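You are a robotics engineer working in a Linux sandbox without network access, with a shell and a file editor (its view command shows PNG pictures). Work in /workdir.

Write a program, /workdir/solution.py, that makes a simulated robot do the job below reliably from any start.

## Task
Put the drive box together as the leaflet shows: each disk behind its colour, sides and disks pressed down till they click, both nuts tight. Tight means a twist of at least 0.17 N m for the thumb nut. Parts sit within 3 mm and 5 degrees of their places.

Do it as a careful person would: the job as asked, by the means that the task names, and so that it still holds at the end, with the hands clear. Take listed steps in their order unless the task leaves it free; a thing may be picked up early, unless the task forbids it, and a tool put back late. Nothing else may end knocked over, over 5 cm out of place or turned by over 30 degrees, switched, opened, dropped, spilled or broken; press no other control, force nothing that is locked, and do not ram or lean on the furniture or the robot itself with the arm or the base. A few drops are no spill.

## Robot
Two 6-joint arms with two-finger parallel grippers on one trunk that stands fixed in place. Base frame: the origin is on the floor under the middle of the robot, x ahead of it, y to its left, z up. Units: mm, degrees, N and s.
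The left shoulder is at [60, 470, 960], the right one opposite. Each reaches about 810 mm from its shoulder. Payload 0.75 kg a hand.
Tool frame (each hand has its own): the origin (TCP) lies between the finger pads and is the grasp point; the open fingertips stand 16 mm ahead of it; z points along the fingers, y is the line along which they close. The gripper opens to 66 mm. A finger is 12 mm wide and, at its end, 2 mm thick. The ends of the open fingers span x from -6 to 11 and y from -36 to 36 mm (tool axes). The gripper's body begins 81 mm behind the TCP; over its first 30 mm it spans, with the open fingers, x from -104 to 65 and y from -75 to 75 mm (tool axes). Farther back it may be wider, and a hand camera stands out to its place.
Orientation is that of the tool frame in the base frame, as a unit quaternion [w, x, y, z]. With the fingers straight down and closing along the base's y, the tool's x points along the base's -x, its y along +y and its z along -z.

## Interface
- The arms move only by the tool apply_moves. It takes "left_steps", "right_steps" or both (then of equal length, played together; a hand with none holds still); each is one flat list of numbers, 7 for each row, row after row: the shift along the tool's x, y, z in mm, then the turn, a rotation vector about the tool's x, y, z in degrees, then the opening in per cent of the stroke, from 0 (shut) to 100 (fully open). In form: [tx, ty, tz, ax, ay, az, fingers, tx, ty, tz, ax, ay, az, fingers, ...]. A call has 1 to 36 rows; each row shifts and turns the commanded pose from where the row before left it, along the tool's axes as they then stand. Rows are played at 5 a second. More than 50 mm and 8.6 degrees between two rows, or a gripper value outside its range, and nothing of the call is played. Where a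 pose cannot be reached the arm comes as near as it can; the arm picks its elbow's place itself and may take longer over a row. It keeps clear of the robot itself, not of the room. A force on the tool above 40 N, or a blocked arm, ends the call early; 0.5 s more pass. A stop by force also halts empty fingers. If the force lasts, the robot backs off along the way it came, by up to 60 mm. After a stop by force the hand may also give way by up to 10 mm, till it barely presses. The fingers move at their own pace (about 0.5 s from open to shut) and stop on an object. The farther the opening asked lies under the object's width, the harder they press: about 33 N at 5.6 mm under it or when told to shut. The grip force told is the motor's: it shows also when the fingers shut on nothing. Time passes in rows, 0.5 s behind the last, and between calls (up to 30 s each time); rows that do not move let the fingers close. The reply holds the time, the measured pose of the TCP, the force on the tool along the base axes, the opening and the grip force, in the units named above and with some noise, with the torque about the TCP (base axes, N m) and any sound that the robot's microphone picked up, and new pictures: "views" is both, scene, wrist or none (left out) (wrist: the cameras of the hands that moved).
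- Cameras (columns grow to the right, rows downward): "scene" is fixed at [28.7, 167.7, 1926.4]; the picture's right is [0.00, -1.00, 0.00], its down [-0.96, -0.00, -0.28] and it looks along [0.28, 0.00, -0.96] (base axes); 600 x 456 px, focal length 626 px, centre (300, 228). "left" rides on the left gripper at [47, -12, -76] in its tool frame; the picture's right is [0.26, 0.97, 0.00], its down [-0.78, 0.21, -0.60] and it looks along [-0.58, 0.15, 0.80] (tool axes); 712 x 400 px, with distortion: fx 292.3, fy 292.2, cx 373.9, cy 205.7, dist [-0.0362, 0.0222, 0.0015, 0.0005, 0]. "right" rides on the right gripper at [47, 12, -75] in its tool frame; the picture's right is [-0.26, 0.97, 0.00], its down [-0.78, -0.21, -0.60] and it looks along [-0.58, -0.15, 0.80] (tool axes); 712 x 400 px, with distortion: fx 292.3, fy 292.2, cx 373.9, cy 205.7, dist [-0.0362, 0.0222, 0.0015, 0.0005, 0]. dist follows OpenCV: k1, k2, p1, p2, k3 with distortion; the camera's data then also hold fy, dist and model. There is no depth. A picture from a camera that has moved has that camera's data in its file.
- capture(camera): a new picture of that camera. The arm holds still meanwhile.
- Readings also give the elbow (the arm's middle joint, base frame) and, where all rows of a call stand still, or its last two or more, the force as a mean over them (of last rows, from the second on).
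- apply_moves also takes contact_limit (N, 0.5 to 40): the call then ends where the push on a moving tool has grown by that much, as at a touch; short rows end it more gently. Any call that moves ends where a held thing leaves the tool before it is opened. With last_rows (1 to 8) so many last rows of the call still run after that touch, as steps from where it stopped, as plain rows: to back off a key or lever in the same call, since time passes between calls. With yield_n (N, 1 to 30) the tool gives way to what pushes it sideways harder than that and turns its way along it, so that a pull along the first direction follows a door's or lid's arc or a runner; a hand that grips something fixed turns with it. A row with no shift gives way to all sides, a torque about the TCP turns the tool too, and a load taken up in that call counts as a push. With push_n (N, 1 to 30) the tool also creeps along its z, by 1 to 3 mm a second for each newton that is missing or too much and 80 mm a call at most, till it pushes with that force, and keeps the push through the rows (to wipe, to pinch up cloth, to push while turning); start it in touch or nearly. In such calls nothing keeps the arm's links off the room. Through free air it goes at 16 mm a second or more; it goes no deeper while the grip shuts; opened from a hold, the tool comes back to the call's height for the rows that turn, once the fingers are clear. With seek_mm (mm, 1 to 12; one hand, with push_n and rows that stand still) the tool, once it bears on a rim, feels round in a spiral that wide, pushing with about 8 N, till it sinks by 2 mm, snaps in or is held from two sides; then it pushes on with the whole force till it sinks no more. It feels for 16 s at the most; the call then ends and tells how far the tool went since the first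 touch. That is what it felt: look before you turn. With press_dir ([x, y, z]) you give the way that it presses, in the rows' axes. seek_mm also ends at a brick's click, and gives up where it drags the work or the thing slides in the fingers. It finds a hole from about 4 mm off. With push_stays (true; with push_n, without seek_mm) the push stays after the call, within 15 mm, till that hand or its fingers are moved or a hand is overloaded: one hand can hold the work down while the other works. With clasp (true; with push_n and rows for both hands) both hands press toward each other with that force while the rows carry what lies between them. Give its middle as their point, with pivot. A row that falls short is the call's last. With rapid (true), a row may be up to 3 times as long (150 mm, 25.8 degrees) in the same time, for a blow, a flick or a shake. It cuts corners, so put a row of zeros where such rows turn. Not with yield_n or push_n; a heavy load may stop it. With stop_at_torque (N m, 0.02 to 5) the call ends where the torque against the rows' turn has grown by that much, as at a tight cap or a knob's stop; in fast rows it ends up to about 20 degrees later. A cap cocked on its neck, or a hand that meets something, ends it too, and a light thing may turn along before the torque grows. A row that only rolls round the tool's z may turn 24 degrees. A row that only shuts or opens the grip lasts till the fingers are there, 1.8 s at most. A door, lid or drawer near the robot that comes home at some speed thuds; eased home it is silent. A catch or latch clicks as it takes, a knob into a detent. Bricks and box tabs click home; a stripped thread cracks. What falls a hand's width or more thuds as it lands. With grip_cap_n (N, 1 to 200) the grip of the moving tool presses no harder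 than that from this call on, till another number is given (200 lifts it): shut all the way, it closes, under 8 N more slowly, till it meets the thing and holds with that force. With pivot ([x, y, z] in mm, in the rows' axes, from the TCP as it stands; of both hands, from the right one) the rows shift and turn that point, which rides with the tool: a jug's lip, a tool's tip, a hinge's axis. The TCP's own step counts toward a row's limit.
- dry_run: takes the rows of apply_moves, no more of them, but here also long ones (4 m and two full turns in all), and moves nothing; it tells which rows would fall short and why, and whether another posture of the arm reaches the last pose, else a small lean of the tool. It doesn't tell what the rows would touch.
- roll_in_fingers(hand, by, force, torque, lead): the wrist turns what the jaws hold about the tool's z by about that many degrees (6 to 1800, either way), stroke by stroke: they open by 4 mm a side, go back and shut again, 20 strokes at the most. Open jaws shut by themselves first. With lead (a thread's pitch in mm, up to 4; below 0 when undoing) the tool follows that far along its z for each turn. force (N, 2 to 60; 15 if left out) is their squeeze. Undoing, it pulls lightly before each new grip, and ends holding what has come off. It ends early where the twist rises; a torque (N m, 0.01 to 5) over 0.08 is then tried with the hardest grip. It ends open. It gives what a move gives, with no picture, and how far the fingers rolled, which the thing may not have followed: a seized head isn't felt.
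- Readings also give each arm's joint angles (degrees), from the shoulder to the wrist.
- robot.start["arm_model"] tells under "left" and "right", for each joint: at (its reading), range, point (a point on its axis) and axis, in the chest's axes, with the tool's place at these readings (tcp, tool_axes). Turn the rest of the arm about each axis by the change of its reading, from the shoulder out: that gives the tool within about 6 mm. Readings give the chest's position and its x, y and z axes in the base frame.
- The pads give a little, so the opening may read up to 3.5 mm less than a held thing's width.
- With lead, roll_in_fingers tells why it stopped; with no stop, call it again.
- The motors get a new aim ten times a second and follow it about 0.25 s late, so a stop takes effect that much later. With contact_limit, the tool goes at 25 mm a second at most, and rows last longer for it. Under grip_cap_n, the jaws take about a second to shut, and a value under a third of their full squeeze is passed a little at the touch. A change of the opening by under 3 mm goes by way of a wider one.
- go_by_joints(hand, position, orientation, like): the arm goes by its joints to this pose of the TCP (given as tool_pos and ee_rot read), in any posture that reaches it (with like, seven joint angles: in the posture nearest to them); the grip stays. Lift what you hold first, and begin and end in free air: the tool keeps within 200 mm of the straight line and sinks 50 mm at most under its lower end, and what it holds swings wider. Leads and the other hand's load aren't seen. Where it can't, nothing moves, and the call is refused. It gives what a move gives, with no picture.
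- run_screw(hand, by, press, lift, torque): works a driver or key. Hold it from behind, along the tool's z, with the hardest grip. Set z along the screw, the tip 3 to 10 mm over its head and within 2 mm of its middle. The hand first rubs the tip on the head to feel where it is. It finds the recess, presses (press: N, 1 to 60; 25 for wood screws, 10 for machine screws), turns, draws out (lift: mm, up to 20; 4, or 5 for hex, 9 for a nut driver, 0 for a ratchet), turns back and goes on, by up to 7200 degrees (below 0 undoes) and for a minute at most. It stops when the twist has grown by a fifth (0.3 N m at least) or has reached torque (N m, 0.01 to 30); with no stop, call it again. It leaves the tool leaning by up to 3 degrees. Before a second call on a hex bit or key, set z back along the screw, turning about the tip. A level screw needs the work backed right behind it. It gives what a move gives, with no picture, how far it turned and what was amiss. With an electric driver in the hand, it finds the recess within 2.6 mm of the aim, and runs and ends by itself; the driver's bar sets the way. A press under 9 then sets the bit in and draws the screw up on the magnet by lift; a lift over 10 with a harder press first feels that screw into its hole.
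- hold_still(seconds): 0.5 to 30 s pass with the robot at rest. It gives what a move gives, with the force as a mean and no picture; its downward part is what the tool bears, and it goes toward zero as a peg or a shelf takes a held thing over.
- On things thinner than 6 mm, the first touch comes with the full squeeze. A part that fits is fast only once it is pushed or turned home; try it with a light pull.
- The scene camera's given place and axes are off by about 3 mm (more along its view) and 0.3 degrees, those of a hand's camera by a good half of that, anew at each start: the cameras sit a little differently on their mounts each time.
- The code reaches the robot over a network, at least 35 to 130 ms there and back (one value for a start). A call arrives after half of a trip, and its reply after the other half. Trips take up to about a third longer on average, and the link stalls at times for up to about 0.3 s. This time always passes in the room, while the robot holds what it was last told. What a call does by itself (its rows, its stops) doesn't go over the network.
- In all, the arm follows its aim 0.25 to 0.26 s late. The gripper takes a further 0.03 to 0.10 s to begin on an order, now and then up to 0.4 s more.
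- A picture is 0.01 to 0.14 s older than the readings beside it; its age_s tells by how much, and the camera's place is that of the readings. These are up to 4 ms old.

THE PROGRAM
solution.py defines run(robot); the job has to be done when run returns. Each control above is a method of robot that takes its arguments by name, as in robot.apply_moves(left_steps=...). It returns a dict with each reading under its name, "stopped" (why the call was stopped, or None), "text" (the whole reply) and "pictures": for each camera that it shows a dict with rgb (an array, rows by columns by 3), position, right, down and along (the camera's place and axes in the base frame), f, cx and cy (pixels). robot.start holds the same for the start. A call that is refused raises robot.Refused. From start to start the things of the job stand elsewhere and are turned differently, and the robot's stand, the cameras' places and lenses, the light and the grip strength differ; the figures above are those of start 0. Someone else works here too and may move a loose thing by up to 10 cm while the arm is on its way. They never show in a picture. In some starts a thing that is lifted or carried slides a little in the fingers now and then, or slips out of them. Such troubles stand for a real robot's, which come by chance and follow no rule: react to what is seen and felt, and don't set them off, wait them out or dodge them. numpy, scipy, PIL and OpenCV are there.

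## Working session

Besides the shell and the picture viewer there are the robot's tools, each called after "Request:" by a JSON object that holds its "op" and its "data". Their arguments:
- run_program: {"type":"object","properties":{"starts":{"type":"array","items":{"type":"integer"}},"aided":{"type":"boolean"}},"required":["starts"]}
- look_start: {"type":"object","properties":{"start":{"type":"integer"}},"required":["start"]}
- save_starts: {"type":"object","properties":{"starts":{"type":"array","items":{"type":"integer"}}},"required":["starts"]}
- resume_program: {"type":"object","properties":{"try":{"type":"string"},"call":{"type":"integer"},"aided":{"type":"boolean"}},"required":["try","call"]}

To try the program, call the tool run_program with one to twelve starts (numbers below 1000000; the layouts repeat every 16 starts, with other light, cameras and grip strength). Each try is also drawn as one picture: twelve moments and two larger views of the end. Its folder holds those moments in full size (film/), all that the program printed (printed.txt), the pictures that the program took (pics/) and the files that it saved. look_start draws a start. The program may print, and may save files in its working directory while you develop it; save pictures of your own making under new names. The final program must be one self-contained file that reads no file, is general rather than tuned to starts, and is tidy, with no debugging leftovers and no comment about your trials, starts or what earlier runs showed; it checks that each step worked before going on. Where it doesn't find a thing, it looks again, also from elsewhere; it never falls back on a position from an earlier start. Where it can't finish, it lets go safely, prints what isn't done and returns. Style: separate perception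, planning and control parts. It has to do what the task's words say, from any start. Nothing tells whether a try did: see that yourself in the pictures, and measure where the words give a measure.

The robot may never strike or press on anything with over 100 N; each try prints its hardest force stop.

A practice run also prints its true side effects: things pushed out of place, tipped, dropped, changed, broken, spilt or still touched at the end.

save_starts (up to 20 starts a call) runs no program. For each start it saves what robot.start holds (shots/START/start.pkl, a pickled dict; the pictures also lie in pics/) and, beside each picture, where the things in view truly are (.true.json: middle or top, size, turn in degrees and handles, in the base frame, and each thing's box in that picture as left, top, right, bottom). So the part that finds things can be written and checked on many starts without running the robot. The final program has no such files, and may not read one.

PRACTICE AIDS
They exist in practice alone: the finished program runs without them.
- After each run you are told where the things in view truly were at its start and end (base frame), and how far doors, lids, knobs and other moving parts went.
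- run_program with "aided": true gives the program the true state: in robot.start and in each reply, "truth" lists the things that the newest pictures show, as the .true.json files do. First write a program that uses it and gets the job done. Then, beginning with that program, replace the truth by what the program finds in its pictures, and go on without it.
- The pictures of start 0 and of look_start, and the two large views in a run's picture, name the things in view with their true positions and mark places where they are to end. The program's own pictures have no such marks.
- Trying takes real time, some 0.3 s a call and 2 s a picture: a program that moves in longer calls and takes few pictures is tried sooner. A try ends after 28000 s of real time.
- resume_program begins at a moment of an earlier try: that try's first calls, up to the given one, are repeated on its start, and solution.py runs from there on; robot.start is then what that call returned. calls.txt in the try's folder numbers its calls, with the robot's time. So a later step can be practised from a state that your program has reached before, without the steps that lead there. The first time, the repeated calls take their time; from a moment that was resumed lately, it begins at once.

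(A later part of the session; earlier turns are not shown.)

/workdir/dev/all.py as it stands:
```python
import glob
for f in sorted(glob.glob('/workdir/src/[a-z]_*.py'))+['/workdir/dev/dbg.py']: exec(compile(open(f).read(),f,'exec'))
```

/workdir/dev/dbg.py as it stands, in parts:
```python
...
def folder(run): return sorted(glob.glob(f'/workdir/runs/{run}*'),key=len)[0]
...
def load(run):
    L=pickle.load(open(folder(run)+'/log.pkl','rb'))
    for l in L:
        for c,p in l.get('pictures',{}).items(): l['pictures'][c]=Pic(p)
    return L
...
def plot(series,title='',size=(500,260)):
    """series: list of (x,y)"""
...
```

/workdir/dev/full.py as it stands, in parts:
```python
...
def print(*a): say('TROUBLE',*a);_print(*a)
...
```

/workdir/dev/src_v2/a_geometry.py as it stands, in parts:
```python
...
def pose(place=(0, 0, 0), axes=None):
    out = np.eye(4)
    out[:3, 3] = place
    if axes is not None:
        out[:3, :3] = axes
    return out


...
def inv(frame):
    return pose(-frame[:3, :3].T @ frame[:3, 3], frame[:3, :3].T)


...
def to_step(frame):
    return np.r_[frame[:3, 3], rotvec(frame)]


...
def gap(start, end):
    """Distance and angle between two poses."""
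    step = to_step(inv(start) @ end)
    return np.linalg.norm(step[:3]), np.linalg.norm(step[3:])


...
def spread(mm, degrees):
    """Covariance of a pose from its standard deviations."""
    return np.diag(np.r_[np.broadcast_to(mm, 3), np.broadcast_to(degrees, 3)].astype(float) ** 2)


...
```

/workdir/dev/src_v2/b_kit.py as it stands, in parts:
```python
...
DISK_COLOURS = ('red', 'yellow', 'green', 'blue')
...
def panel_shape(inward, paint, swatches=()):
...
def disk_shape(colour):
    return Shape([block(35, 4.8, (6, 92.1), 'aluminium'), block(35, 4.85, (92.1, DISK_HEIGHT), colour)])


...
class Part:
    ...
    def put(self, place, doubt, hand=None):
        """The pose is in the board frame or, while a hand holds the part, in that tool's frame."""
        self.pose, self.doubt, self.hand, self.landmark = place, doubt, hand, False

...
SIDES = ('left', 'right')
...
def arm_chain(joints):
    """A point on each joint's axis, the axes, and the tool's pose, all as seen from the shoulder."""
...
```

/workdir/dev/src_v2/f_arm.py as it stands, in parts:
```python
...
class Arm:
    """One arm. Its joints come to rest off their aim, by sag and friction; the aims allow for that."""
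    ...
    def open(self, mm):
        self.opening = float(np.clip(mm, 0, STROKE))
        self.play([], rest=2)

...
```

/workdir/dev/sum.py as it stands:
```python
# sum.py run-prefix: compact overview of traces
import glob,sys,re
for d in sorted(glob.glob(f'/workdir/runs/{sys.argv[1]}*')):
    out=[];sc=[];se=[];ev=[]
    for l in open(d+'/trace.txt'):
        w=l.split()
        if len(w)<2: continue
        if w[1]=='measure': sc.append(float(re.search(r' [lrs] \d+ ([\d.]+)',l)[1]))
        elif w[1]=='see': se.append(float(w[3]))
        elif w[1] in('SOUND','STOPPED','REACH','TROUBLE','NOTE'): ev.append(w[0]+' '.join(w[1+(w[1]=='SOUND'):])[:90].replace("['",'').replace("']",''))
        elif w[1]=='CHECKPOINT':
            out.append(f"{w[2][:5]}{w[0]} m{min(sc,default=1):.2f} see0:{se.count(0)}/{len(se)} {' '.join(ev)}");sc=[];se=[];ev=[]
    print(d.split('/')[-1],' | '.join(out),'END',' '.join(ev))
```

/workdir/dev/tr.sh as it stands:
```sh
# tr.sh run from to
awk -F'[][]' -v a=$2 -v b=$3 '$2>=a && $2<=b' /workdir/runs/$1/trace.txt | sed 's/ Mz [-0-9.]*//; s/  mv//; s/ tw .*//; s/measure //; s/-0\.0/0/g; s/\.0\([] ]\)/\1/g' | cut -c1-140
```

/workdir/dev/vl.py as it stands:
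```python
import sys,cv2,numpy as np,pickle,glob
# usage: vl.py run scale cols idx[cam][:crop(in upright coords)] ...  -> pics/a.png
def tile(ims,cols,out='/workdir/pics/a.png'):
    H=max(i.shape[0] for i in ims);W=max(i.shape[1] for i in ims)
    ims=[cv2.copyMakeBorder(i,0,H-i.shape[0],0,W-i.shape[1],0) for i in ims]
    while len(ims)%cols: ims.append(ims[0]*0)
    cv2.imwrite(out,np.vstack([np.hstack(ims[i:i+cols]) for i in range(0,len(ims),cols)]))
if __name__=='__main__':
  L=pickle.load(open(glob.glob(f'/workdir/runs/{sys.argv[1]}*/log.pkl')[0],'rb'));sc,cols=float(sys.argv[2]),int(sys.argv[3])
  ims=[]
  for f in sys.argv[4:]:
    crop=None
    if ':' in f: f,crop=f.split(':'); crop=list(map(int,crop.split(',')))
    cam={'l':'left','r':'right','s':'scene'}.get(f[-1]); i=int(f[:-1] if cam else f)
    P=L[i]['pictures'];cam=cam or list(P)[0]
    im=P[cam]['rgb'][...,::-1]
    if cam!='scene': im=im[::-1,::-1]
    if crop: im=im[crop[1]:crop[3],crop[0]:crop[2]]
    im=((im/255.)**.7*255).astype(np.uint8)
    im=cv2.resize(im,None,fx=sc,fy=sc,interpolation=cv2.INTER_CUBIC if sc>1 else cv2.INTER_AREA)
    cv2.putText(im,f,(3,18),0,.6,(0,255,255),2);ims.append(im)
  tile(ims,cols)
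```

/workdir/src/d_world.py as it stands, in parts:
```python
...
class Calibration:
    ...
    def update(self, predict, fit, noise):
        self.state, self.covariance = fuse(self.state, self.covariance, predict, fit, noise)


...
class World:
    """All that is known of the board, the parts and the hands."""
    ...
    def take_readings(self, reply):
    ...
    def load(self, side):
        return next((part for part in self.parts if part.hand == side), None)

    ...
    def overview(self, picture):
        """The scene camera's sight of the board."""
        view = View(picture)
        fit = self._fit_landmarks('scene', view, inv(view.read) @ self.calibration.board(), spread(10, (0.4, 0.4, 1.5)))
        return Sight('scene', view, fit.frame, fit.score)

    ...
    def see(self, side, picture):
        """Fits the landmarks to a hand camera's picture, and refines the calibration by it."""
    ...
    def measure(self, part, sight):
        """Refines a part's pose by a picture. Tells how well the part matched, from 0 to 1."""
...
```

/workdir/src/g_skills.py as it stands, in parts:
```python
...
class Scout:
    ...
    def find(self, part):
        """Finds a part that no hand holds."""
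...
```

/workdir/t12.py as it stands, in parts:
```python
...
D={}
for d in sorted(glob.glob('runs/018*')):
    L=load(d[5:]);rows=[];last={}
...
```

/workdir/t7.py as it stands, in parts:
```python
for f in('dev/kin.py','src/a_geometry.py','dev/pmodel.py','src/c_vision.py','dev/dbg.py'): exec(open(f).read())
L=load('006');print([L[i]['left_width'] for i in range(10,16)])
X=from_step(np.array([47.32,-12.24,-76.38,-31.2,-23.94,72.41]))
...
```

View /workdir/pics/a.png

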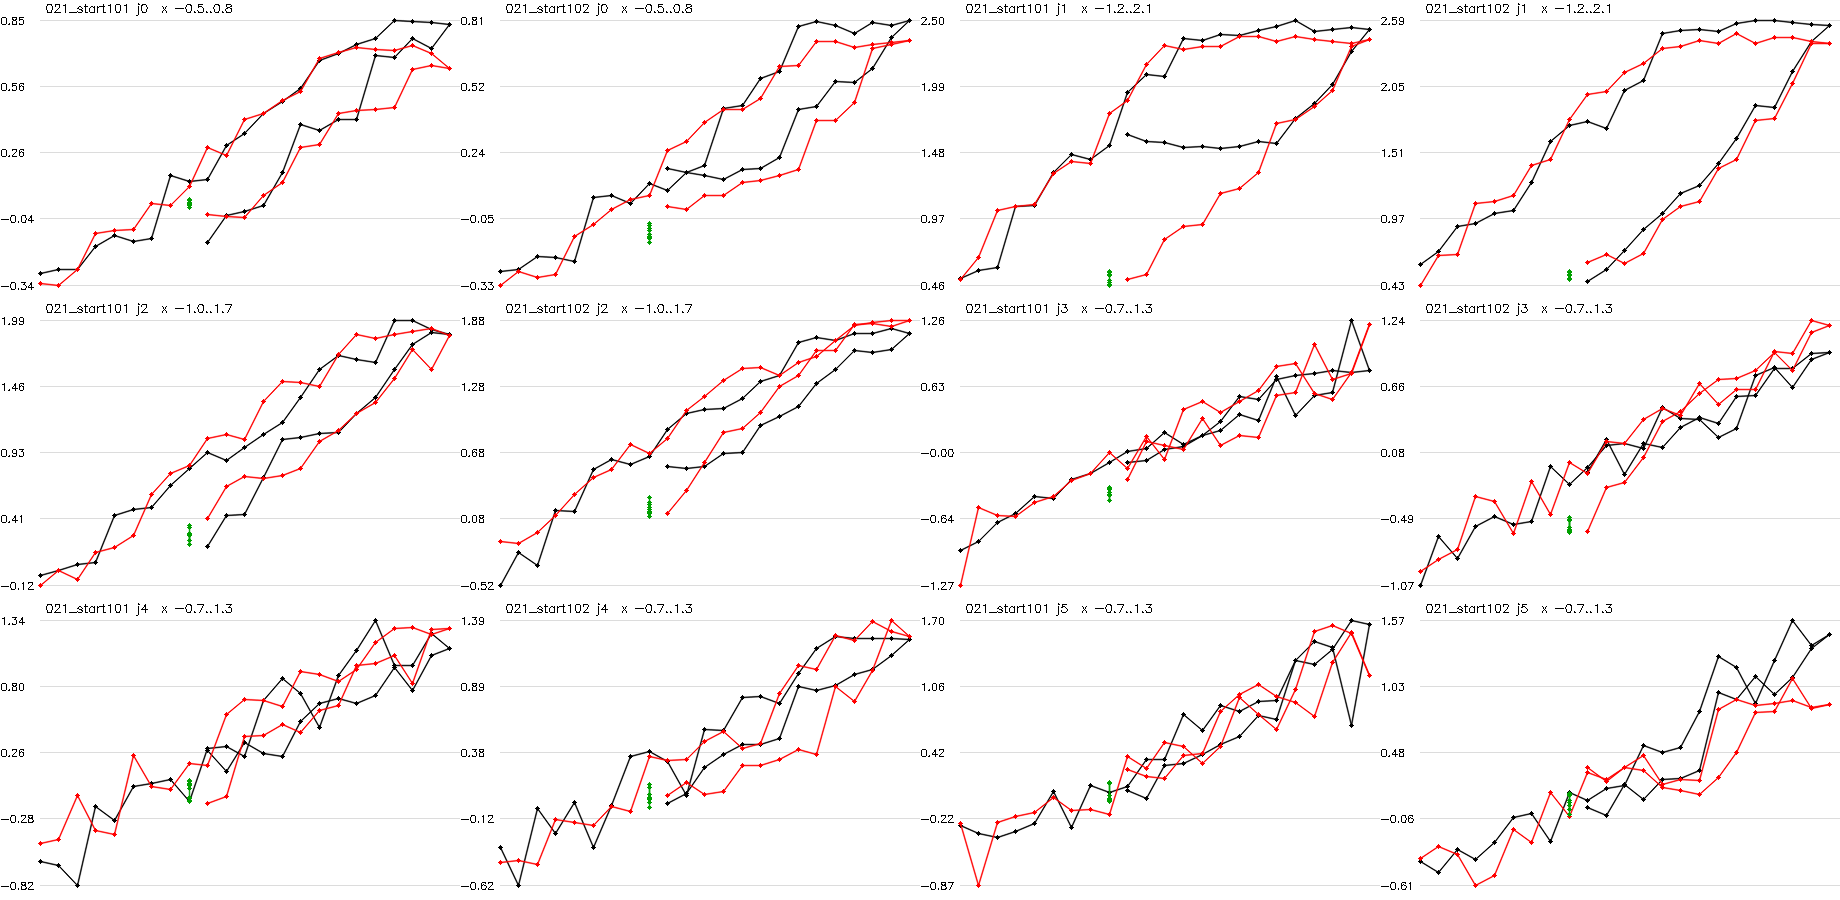

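```bash
cd /workdir && cat > t14.py <<'E'
exec(open('dev/all.py').read())
E=[];S=[]
for run in ('021_start101','021_start102'):
    O=pickle.load(open(f'runs/{run}/out.pkl','rb'));b=np.array([-40.91,11.91,91.24,33.52,49.66,-56.78])
    for m in ('rel','abs','still'):
        o=[x for x in O if x[0]==m][-11:];X=np.array([np.r_[(s:=to_step(inv(arm_chain(b)[2])@arm_chain(b+x[2])[2])),s[:3]+np.cross(np.radians(s[3:]),(64,0,77))] for x in o]);k=np.arange(len(o))
        (S if m=='still' else E).append(X-np.vander(k,2)@np.polyfit(k,X,1))
print(np.vstack(E).std(0),np.vstack(S).std(0))
D=pickle.load(open('dev/lag.pkl','rb'))
def lag(t,s): return np.array([0,.16,.13,.4,.2,0])*t-s*(np.array([.13,.1,.2,.08,.17,.18])+np.array([0,.105,.06,.2,0,0])*abs(t))
ims=[]
for run in ('018_start102','018_start98','018_start101','018_start107'):
    R=[r for r in D[run] if r['side']=='left' and r['i']<470 and r['w']>5 and (abs(r['q']-r['q0'])[[1,2]]>1.5).all()]
    e=np.array([arm_chain(r['q']-lag(r['tq'],r['sense']))[2][:3,3]-arm_chain(r['aim'])[2][:3,3] for r in R])
    ims.append(plot([([r['i'] for r in R],e[:,k].clip(-14,14)) for k in range(3)],run,(900,300)))
tile(ims,2)
E
python3 t14.py; python3 dev/sum.py 018_start102
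```

```text
[0.72 0.5  0.6  0.16 0.14 0.1  0.89 0.71 0.5 ] [0.06 0.03 0.05 0.02 0.03 0.02 0.06 0.06 0.05]
018_start102 backp[62] m0.66 see0:0/16  | rear[94] m0.81 see0:0/7 [87]snap | front[143] m0.72 see0:0/9 [136]snap | red[190] m0.58 see0:0/10 [183]snap | yello[235] m0.68 see0:0/7 [229]snap | green[276] m0.54 see0:0/9 [269]snap | blue[318] m0.61 see0:0/9 [311]snap | contr[354] m0.57 see0:0/7  | filte[395] m0.63 see0:0/9  | fan[436] m0.44 see0:0/9  | lid[466] m0.65 see0:0/8  | left[588] m0.00 see0:0/11 [569]STOPPED stopped in row 4 (left hand): the torque grew by the amount asked; the commanded p [579]TROUBLE The left nut has borne a twist read as 0.28 N m. | right[704] m0.00 see0:0/8 [673]STOPPED stopped in row 36 (left hand): the torque grew by the amount asked; the commanded  [695]TROUBLE The right nut has borne a twist read as 0.29 N m. END [704]TROUBLE The drive box is put together.
```

View /workdir/pics/a.png

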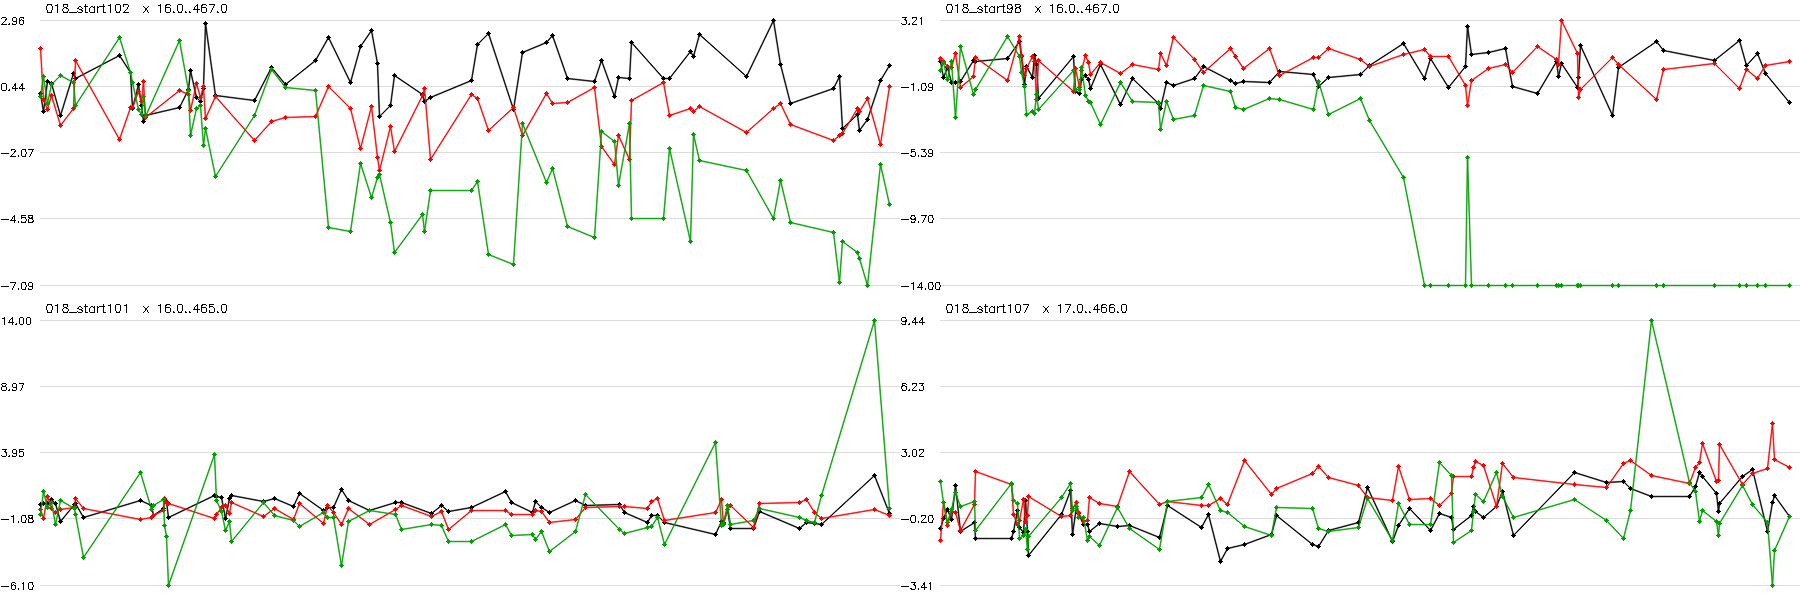

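```bash
cd /workdir && cat > t14.py <<'E'
exec(open('dev/all.py').read())
import re,collections
for run,a,b in (('018_start102',156,170),('018_start98',190,216)):
    L=load(run)
    for i in range(a,b):
        l=L[i]
        if l.get('side')=='left': print(i,l['q'].round().astype(int),(l['q']-l['aim']).round(1),l['sense'].astype(int),l['left_width'],l.get('right_width'))
C=collections.Counter()
for d in glob.glob('runs/018*'):
    for l in load(d[5:]):
        for t in l.get('text','').split('\n'): C[re.sub(r'[-\d., ]+',' ',t)[:110]]+=1
for k,v in C.items():
    if not re.match('(left|right|chest)',k) and 'truth' not in k: print(v,k)
E
python3 t14.py | head -60
```

```text
158 [-39  -2  94 -49  76 -86] [-0.2  0.5  0.3  0.6  0.2 -0.1] [ 1  1 -1 -1  1  1] 65.9 9.0
159 [-39  10  95 -50  67 -86] [ 0.   0.8 -0.2  0.2  0.1  0. ] [ 0  1  1 -1 -1  0] 65.9 9.0
162 [ -51   16   82  -25   69 -109] [ 0.2  0.5  0.5 -0.1 -0.   0.2] [-1  1 -1  1  1 -1] 24.1 9.0
163 [ -51   16   82  -25   69 -109] [ 0.4  1.4  0.1 -0.6  0.4  0.5] [-1  0  0  1  0 -1] 24.1 9.0
164 [ -51   16   82  -25   69 -109] [ 0.5  1.3  0.2 -0.7  0.3  0.5] [-1  0  0  1  0  0] 24.1 9.0
165 [ -51   17   82  -25   69 -109] [ 0.1  0.7  0.2 -0.3  0.1  0.1] [ 0  1  0 -1  0  0] 24.1 9.0
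166 [ -51   17   82  -26   69 -109] [ 0.1  0.8  0.2 -0.5  0.1  0.2] [ 0  1  0 -1  0  0] 9.0 9.0
169 [-38  25  65   3  91 -34] [ 0.3  0.9  0.9 -0.6 -0.4  0.1] [ 1  1 -1  1  1  1] 9.0 30.0
190 [-37  39  53   0  89 -36] [-0.1  1.1  0.4  0.2  0.1 -0.2] [ 1  0  1 -1 -1  1] 9.1 66.1
191 [-37  41  62   0  78 -36] [ 0.   0.1  0.9  0.1 -0.4 -0.2] [ 0  1  1  0 -1  1] 9.1 66.1
192 [-37  42  62   0  77 -36] [ 0.   0.2  0.3 -0.   0.1 -0.2] [ 0  1  1  1 -1  1] 9.1 66.1
193 [-37  42  62   0  77 -36] [ 0.  -0.4  0.6  0.1 -0.3 -0.1] [0 1 0 0 0 0] 9.1 66.1
194 [-37  42  62   0  77 -36] [-0.   0.3  0.7  0.1  0.  -0.1] [0 1 0 0 0 0] 9.1 66.1
195 [-37  42  62   0  77 -36] [-0.1  0.3  0.8  0.2 -0.  -0.2] [0 1 0 0 0 0] 14.0 66.1
196 [-37  40  58   0  83 -36] [-0.1  2.4  1.   0.1 -0.4  0.2] [ 0 -1 -1  0  1  1] 14.0 66.1
197 [-37  40  58   0  82 -36] [-0.1  1.9  1.2  0.3 -0.6  0.2] [ 0 -1 -1  0  1  1] 66.1 66.1
214 [-38   9  96 -53  67 -88] [ 0.1  1.5  0.6  0.4 -0.3  0.7] [-1 -1  1 -1 -1 -1] 66.1 9.1
3969 time_s: 
957 taken
43 heard: snap
12 stopped in row (left hand): the torque grew by the amount asked; the commanded pose is now the measured one
1 stopped in row (right hand): the held thing left the tool; the commanded pose is now the measured one
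1 heard: pop
```

```bash
cd /workdir && cat > dev/moved.py <<'E'
exec(open('/workdir/dev/all.py').read())
import os
for pre in sys.argv[1:]:
  for d in sorted(glob.glob(f'runs/{pre}*')):
    if not os.path.exists(d+'/log.pkl'): continue
    L=load(d[5:]);last={};out=[];st={}
    for i,l in enumerate(L):
        st.update(l)
        for t in l.get('truth',[]):
            c=np.array(t['centre']);n=t['name']
            near=min(np.linalg.norm(c-st[s+'_tool_pos']) for s in SIDES)
            known=last.setdefault(n,[])
            if all(np.linalg.norm(c-k)>8 for k in known):
                if len(known)>('nut' in n) and near>75 and c[2]<(768 if n[:4] in('thum','back') or 'lid' in n else 812): out.append((i,n,c.astype(int).tolist(),t['tilt'],int(near)))
                known.append(c)
    print(d[5:],len(L),out[:4])
E
python3 dev/moved.py 00 01 2>&1 | cut -c1-220; python3 - <<'E'
exec(open('/workdir/dev/all.py').read())
L=load('018_start98')
print([(i,L[i]['left_tool_pos'][2],bool(L[i]['stopped'])) for i in range(197,214) if 'left_tool_pos' in L[i]])
E
sh dev/tr.sh 018_start98 202 208
```

```text
003_start0 14 []
004_start11 65 [(18, 'backplane board', [274, 172, 764], 0, 112), (18, 'fan cassette', [336, -118, 802], 0, 291), (18, 'dust filter', [340, -58, 802], 0, 293), (18, 'controller card', [343, -4, 802], 3, 259)]
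005_start1 66 []
006_start1 186 []
007_start16 46 []
007_start2 84 []
007_start5 82 []
008_start2 205 []
009_start2 124 []
010_start0 24 []
010_start3 24 []
010_start5 24 []
010_start6 24 []
010_start8 24 []
011_start0 347 []
011_start3 401 []
011_start5 353 []
011_start8 404 []
012_start0 443 []
013_start0 492 [(466, 'thumb nut', [428, 350, 765], 140, 143)]
014_start0 469 []
015_start0 391 [(389, 'thumb nut', [323, -18, 760], 0, 104)]
016_start0 533 [(385, 'thumb nut', [325, -22, 763], 90, 106)]
017_start0 741 [(383, 'thumb nut', [325, -14, 761], 12, 101)]
018_start101 478 []
018_start102 706 []
018_start104 763 []
018_start105 714 []
018_start107 709 []
018_start108 698 []
018_start109 10 []
018_start98 848 []
[(197, 913.1, False), (199, 913.3, False), (201, 914.7, False), (203, 914.9, False), (204, 915.2, False), (205, 915.4, False), (206, 915.6, False), (207, 915.9, False), (208, 916.1, False), (209, 916.2, False), (210, 916.4, False), (211, 916.8, False), (212, 917.2, False), (213, 917.6, False)]
[202] see right 0.83 [-0.1 0 0]
[202] green disk r 202 0.82 153 step [-0.3 0.2 0 0.1 0 0] off [79.7 -287.8 -16.8 0.1 0 0] ([0.3 -0.2 0] 0)
[203] r tip [38.6 -285.5 108.8] w 23.8 F [-4 -5 2]
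[204] r tip [58.7 -285.9 90.4] w 23.8 F [-4 -4 3]
[205] r tip [58.9 -284.9 90] w 23.8 F [3 4 -2]
[206] r tip [58.8 -285 90] w 23.8 F [2 4 -2]
[207] r tip [58.7 -285 90] w 23.8 F [2 2 -2]
[208] r tip [58.4 -285.3 89.6] w 23.8 F [5 5 -2]
```

```bash
cd /workdir && cat > t14.py <<'E'
exec(open('dev/all.py').read())
D=pickle.load(open('dev/lag.pkl','rb'))
def lag(t,s): return np.array([0,.16,.13,.4,.2,0])*t-s*(np.array([.13,.1,.2,.08,.17,.18])+np.array([0,.105,.06,.2,0,0])*abs(t))
for run,a,b in (('018_start102',134,160),('018_start98',176,232)):
    for r in D[run]:
        if r['side']=='left' and a<=r['i']<b and (abs(r['q']-r['q0']).max()>1.2 or r['i']<160):
            e=arm_chain(r['q']-lag(r['tq'],r['sense']))[2][:3,3]-arm_chain(r['aim'])[2][:3,3]
            print(r['i'],r['q'].round().astype(int).tolist(),r['sense'].astype(int)[1:3],e.round().astype(int),round(r['dt'],1),r['w'],r['F'].round().astype(int))
E
python3 t14.py
```

```text
134 [-46, 27, 87, 1, 64, 49] [1 1] [ 0 -1  0] 2.2 6.3 [ 0 -1  3]
135 [-46, 27, 87, 1, 64, 49] [1 1] [ 0 -1 -1] 1.2 6.2 [ 1 -1  3]
136 [-46, 27, 88, 1, 64, 49] [1 0] [ 2 -3  4] 1.6 6.3 [0 0 6]
137 [-46, 27, 87, 1, 64, 49] [1 0] [ 0 -1 -1] 1.6 6.3 [ 1 -1  3]
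138 [-46, 27, 87, 1, 64, 49] [1 0] [ 0 -1 -2] 1.2 11.3 [0 0 1]
139 [-46, 24, 84, 2, 70, 49] [-1 -1] [ 1 -1  1] 2.0 11.3 [ 2  0 -4]
140 [-46, 24, 84, 2, 70, 49] [-1 -1] [ 2 -1  3] 1.4 65.9 [ 2 -2 -4]
146 [-73, -3, 134, 68, 38, -98] [-1  1] [ 1 -1  0] 6.3 65.9 [ 1 -7 -2]
158 [-39, -2, 94, -49, 76, -86] [ 1 -1] [1 0 0] 6.0 65.9 [-5  3 -3]
159 [-39, 10, 95, -50, 67, -86] [1 1] [ 2 -2 -2] 2.2 65.9 [0 0 3]
177 [-37, 40, 40, 0, 101, -36] [ 1 -1] [-1  0 -3] 4.4 9.1 [-5  3  0]
181 [-37, 39, 45, 0, 96, -36] [-1  1] [-1  0 -1] 2.4 9.1 [ 13 -10   1]
184 [-37, 39, 47, 0, 95, -36] [1 1] [-2  0 -2] 2.2 9.1 [-1  0  1]
189 [-37, 39, 49, 0, 93, -36] [-1  1] [-1  0 -1] 2.2 9.1 [12 -9  1]
190 [-37, 39, 53, 0, 89, -36] [0 1] [0 1 0] 1.8 9.1 [ 5 -4  0]
191 [-37, 41, 62, 0, 78, -36] [1 1] [-1  1 -2] 2.8 9.1 [ 2 -1  2]
196 [-37, 40, 58, 0, 83, -36] [-1 -1] [ 0  0 -2] 2.0 14.0 [ 2 -1 -5]
214 [-38, 9, 96, -53, 67, -88] [-1  1] [ 0  1 -3] 4.8 66.1 [ 7 -5  0]
217 [-50, 16, 81, -27, 70, -113] [ 1 -1] [-1  1 -1] 3.7 23.8 [-6  6 -3]
222 [-39, 45, 30, 0, 105, -39] [ 1 -1] [-1  1 -3] 4.4 9.1 [-12  10   0]
226 [-39, 44, 36, 0, 100, -38] [1 1] [-2  1 -2] 2.7 9.1 [0 0 3]
```

```bash
cd /workdir && grep -n "STOPPED\|TROUBLE" runs/018_start98/trace.txt | head -4 | cut -c1-120; sh dev/tr.sh 018_start98 247 262; python3 - <<'E'
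exec(open('/workdir/dev/all.py').read())
L=load('018_start98')
print([(i,L[i]['left_tool_pos'][2]) for i in range(250,260) if 'left_tool_pos' in L[i]])
L=load('018_start102')
for i in (167,169): print(L[i]['text'][:L[i]['text'].find('chest')][-200:].replace('\n','|'))
E
```

```text
313:[256] STOPPED stopped in row 10 (right hand): the held thing left the tool; the commanded pose is now the measured o
315:[256] TROUBLE blue disk try 1: the right arm was stopped: stopped in row 10 (right hand): the held thing left the to
367:[300] TROUBLE blue disk try 2: the left hand does not see the blue disk
772:[644] STOPPED stopped in row 10 (left hand): the torque grew by the amount asked; the commanded pose is now the meas
[247] r tip [-98.4 -86.2 249.5] w 66.1 F [-1 -1 0]
[248] see right 0.83 [0 -0.1 0]
[248] green disk r 248 0.74 62 step [0 0 0.2 0 -0.1 0] off [0 0.2 0.2 0.2 0.1 0] ([-0.1 0 0] 0)
[248] CHECKPOINT green disk in 454.2 [469.37 123.31 752.04  07]
[249] r tip [22.1 -201.7 124.2] w 66.1 F [1 0 2]
[250] see right 0.86 [0 0 0]
[250] blue disk r 250 0.79 159 step [-0.3 -0.1 0.3 0 -0.1 -0.1] off [79.7 -178.1 -16.5 0 -0.1 -0.1] ([0.4 0 -0.3] 0)
[251] r tip [38.1 -204.3 106.3] w 23.8 F [-5 -6 3]
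[252] r tip [59 -202.6 89.9] w 23.8 F [-5 -6 2]
[253] r tip [59.2 -201.5 88.8] w 23.8 F [3 6 -2]
[254] r tip [60 -202 89.4] w 23.8 F [5 7 -2]
[255] r tip [60 -202.2 89.7] w 9.1 F [2 1 -1]
[256] STOPPED stopped in row 10 (right hand): the held thing left the tool; the commanded pose is now the measured one
[256] r [80.5 -178.9 31.9 0.2 0 -0.2] w 0 F [0 2 2]
[256] TROUBLE blue disk try 1: the right arm was stopped: stopped in row 10 (right hand): the held thing left the tool; the commanded pose i
[257] l tip [13.8 1.4 139.9] w 66.1 F [1 0 0]
[258] l tip [15.2 1.2 184.4] w 66.1 F [-8 5 -2]
[259] r [80.3 -179 31.5 0.1 0.1 -0.1] w 0 F [0 -1 1]
[260] r tip [61.2 -201.8 195.6] w 0 F [1 0 -4]
[262] l tip [-160.2 406 257.7] w 66.1 F [6 0 3]
[(251, 906.9), (252, 906.9), (253, 906.9), (254, 906.9), (255, 906.9), (256, 906.9), (257, 906.9), (258, 951.4), (259, 951.6)]
t_width: 30.0|right_grip_force: 0.0|right_joint angles: [64.6, 22.0, 0.0, 67.2, -2.0, 72.1, -0.2]|right_elbow: [132.0, -319.1, 1216.1]|right joints allow a turn about the tool's z of: [170.0, -170.0]|
ht_width: 30.0|right_grip_force: 0.1|right_joint angles: [64.2, 16.0, 0.0, 66.6, -1.9, 78.2, -0.6]|right_elbow: [120.9, -344.0, 1232.1]|left joints allow a turn about the tool's z of: [200.0, -140.0]|
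```

```bash
cd /workdir && cat > t13.py <<'E'
exec(open('dev/all.py').read())
D=pickle.load(open('dev/lag.pkl','rb'))
for j in range(6):
  for name,lo,hi in (('small',.25,1),('mid',1,8),('big',8,300)):
        R=[r for rows in D.values() for r in rows if (r['i']<160 or r['side']=='right' and r['i']<440) and r['w']>5 and r['F'][2]<6 and lo<abs(r['q'][j]-r['q0'][j])<hi and r['sense'][j]==np.sign(r['q'][j]-r['q0'][j])]
        y=np.array([r['q'][j]-r['aim'][j] for r in R]);t=np.array([r['tq'][j] for r in R]);se=np.array([r['sense'][j] for r in R])
        A=np.c_[t,-se,-se*abs(t)];c0=np.array([Arm.SAG[j],Arm.FRICTION[j],Arm.LOAD_FRICTION[j]])
        w=np.ones(len(y))
        for _ in range(8):
            c=c0+np.linalg.solve(A.T@(A*w[:,None])+.5*np.eye(3),A.T@(w*(y-A@c0)));e=y-A@c;w=1/(1+(e/.3)**2)
        print(j,name,f'{len(y)} {c0} {c.round(2)} t{abs(t).mean():.2f} fr {c[1]+c[2]*abs(t).mean():.2f} was {c0[1]+c0[2]*abs(t).mean():.2f} e{np.median(abs(e)):.2f}/{np.percentile(abs(e),90):.2f}')
for f in sorted(glob.glob('runs/018*')):
    c=sorted(glob.glob(f+'/cp_*'),key=lambda s:int(s.split('_')[-1][:-4]))
    if c:
        st=pickle.load(open(c[2],'rb'));print(st['arms']['left']['more_sag'],st['arms']['left']['more_friction'])
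E
python3 t13.py
```

```text
0 small 52 [0.   0.03 0.  ] [0.  0.1 0. ] t0.00 fr 0.10 was 0.03 e0.14/0.19
0 mid 130 [0.   0.03 0.  ] [0.   0.12 0.  ] t0.00 fr 0.12 was 0.03 e0.09/0.25
0 big 269 [0.   0.03 0.  ] [0.   0.12 0.  ] t0.00 fr 0.12 was 0.03 e0.10/0.29
1 small 148 [0.11 0.09 0.11] [0.16 0.2  0.06] t7.58 fr 0.66 was 0.92 e0.17/0.43
1 mid 388 [0.11 0.09 0.11] [0.16 0.11 0.1 ] t6.90 fr 0.80 was 0.85 e0.12/0.33
1 big 298 [0.11 0.09 0.11] [0.17 0.09 0.11] t6.26 fr 0.75 was 0.78 e0.14/0.39
2 small 165 [0.12 0.2  0.08] [ 0.12  0.61 -0.13] t3.59 fr 0.13 was 0.49 e0.18/0.54
2 mid 319 [0.12 0.2  0.08] [0.14 0.24 0.03] t3.43 fr 0.35 was 0.47 e0.19/0.51
2 big 312 [0.12 0.2  0.08] [0.14 0.38 0.01] t3.64 fr 0.42 was 0.49 e0.19/0.57
3 small 127 [0.24 0.07 0.06] [ 0.44 -0.01  0.33] t0.18 fr 0.05 was 0.08 e0.11/0.44
3 mid 147 [0.24 0.07 0.06] [0.62 0.09 0.07] t0.27 fr 0.11 was 0.09 e0.16/0.41
3 big 249 [0.24 0.07 0.06] [0.58 0.12 0.16] t0.20 fr 0.15 was 0.08 e0.15/0.43
4 small 137 [0.1  0.17 0.27] [0.22 0.03 0.08] t0.17 fr 0.05 was 0.22 e0.14/0.38
4 mid 375 [0.1  0.17 0.27] [ 0.11  0.2  -0.23] t0.15 fr 0.16 was 0.21 e0.18/0.42
4 big 333 [0.1  0.17 0.27] [0.27 0.2  0.06] t0.20 fr 0.21 was 0.22 e0.16/0.41
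5 small 146 [0.  0.1 0. ] [-0.    0.06 -0.01] t0.00 fr 0.06 was 0.10 e0.16/0.38
5 mid 105 [0.  0.1 0. ] [ 0.01  0.07 -0.  ] t0.00 fr 0.07 was 0.10 e0.24/0.63
5 big 336 [0.  0.1 0. ] [-0.02  0.19 -0.  ] t0.00 fr 0.19 was 0.10 e0.18/0.49
[-0.08  0.59 -0.05  0.05  0.06 -0.04] [ 0.14 -0.22 -0.01  0.05 -0.05  0.08]
[-0.03  0.63 -0.19 -0.02  0.16  0.02] [ 0.12 -0.06 -0.19  0.04 -0.1   0.02]
[-0.02  0.3   0.22  0.03 -0.04 -0.01] [ 0.09 -0.01 -0.08  0.03  0.    0.05]
[-0.01  0.37  0.12  0.07  0.03  0.02] [ 0.04  0.02 -0.1   0.04  0.06  0.03]
[-0.03  0.29  0.23  0.03 -0.03  0.06] [ 0.06  0.01 -0.07  0.12 -0.11  0.02]
[-0.01  0.33  0.25  0.02 -0.11  0.06] [ 0.08 -0.11 -0.14  0.02 -0.03  0.06]
[-0.04  0.4   0.33  0.2  -0.23  0.04] [ 0.06 -0.07 -0.09  0.01 -0.09  0.01]
```

```bash
cd /workdir && cat >> dev/dbg.py <<'E'
def cps(run): return sorted(glob.glob(folder(run)+'/cp_*'),key=lambda s:int(s.split('_')[-1][:-4]))
def world_at(cp):
    st=pickle.load(open(cp,'rb'));w=World();w.calibration.__dict__.update(st['cal']);w.parts[2].shape=panel_shape(1,'white',DISK_COLOURS)
    for p,(n,d) in zip(w.parts,st['parts'].items()):
        p.__dict__.update({k:v for k,v in d.items() if k in('pose','doubt','hand','landmark','name','rack','seat')})
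        if p.kind=='disk': p.shape=disk_shape(n.split()[0])
    return w,st['call']
def readings(w,L,i):
    st={};[st.update(l) for l in L[:i+1]];w.take_readings(st)
def sight_at(w,L,i):
    readings(w,L,i);(c,p),=L[i]['pictures'].items()
    return w.overview(p) if c=='scene' else w.see(c,p)
E
cat > t15.py <<'E'
exec(open('dev/all.py').read())
for d in sorted(glob.glob('runs/018*')):
    run=d[5:];L=load(run);out=[]
    for k,cp in enumerate(cps(run)[:11]):
        w,call=world_at(cp);p=w.parts[k];p.put(p.seat,spread((1.5,1.5,3),3));sc=[]
        for i in range(call-3,call+1):
            if L[i].get('pictures'): sc.append(w.measure(p,sight_at(w,L,i)))
        c=pose((p.shape.low+p.shape.high)/2);g=gap(p.pose@c,p.seat@c)
        out.append(f"{p.name[:3]} {'/'.join('%d'%(100*s) for s in sc)} {g[0]:.1f},{g[1]:.1f}")
    print(run[9:],'|'.join(out))
E
python3 t15.py
```

```text
101 bac 62/72 0.4,0.6|rea 95/94 0.2,0.2|fro 76/78 0.4,0.2|red 56/87 0.8,1.1|yel 53/47 4.8,3.5|gre 65/78 0.8,1.1|blu 66/92 0.2,0.2|con 75/61 1.7,2.2
102 bac 74/72 0.4,0.2|rea 95/87 0.3,0.2|fro 84/71 0.5,0.1|red 63/87 0.2,0.3|yel 98/88 1.8,2.4|gre 74/79 0.6,0.6|blu 74/85 0.2,0.4|con 66/53 1.2,3.4|fil 71/80 1.8,1.3|fan 82/34 5.0,0.5|lid 94/81 0.8,0.5
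104 bac 69/71 0.3,0.3|rea 98/84 0.3,0.1|fro 89/78 0.5,0.2|red 59/94 0.3,0.3|yel 60/95 0.7,1.1|gre 79/94 0.8,1.3|blu 62/49 8.2,1.7|con 71/63 1.7,3.1|fil 86/79 1.2,0.9|fan 82/68 3.4,1.4|lid 84/85 0.7,0.3
105 bac 64/78 0.3,0.4|rea 95/95 0.3,0.1|fro 82/80 0.4,0.1|red 86/91 1.6,2.3|yel 74/100 0.4,0.7|gre 74/78 0.6,0.3|blu 69/93 0.3,0.4|con 79/62 1.9,2.3|fil 64/86 0.8,1.3|fan 57/61 10.7,9.6|lid 91/90 0.8,0.4
107 bac 72/76 0.5,0.3|rea 91/88 0.3,0.1|fro 81/80 0.4,0.2|red 60/97 0.3,0.3|yel 63/98 0.9,1.3|gre 62/80 0.3,0.2|blu 61/92 0.3,0.3|con 72/66 1.6,1.6|fil 70/92 0.9,0.7|fan 70/42 5.1,1.4|lid 96/94 0.6,0.3
108 bac 67/77 0.4,0.5|rea 91/88 0.3,0.1|fro 77/71 0.4,0.1|red 88/96 0.4,0.1|yel 65/93 1.2,1.6|gre 63/98 0.4,0.5|blu 69/89 0.4,0.5|con 51/46 4.7,4.4|fil 65/81 1.6,1.6|fan 71/49 4.3,2.1|lid 80/91 1.0,0.4
109 
98 bac 64/82 0.5,0.5|rea 90/95 0.2,0.1|fro 77/80 0.1,0.1|red 52/86 1.0,1.3|yel 65/91 1.1,1.2|gre 68/76 0.4,0.2|blu 61/85 0.9,1.2|con 69/67 1.9,2.5|fil 53/88 0.7,1.1|fan 79/69 3.5,2.1|lid 71/91 1.2,0.2
```

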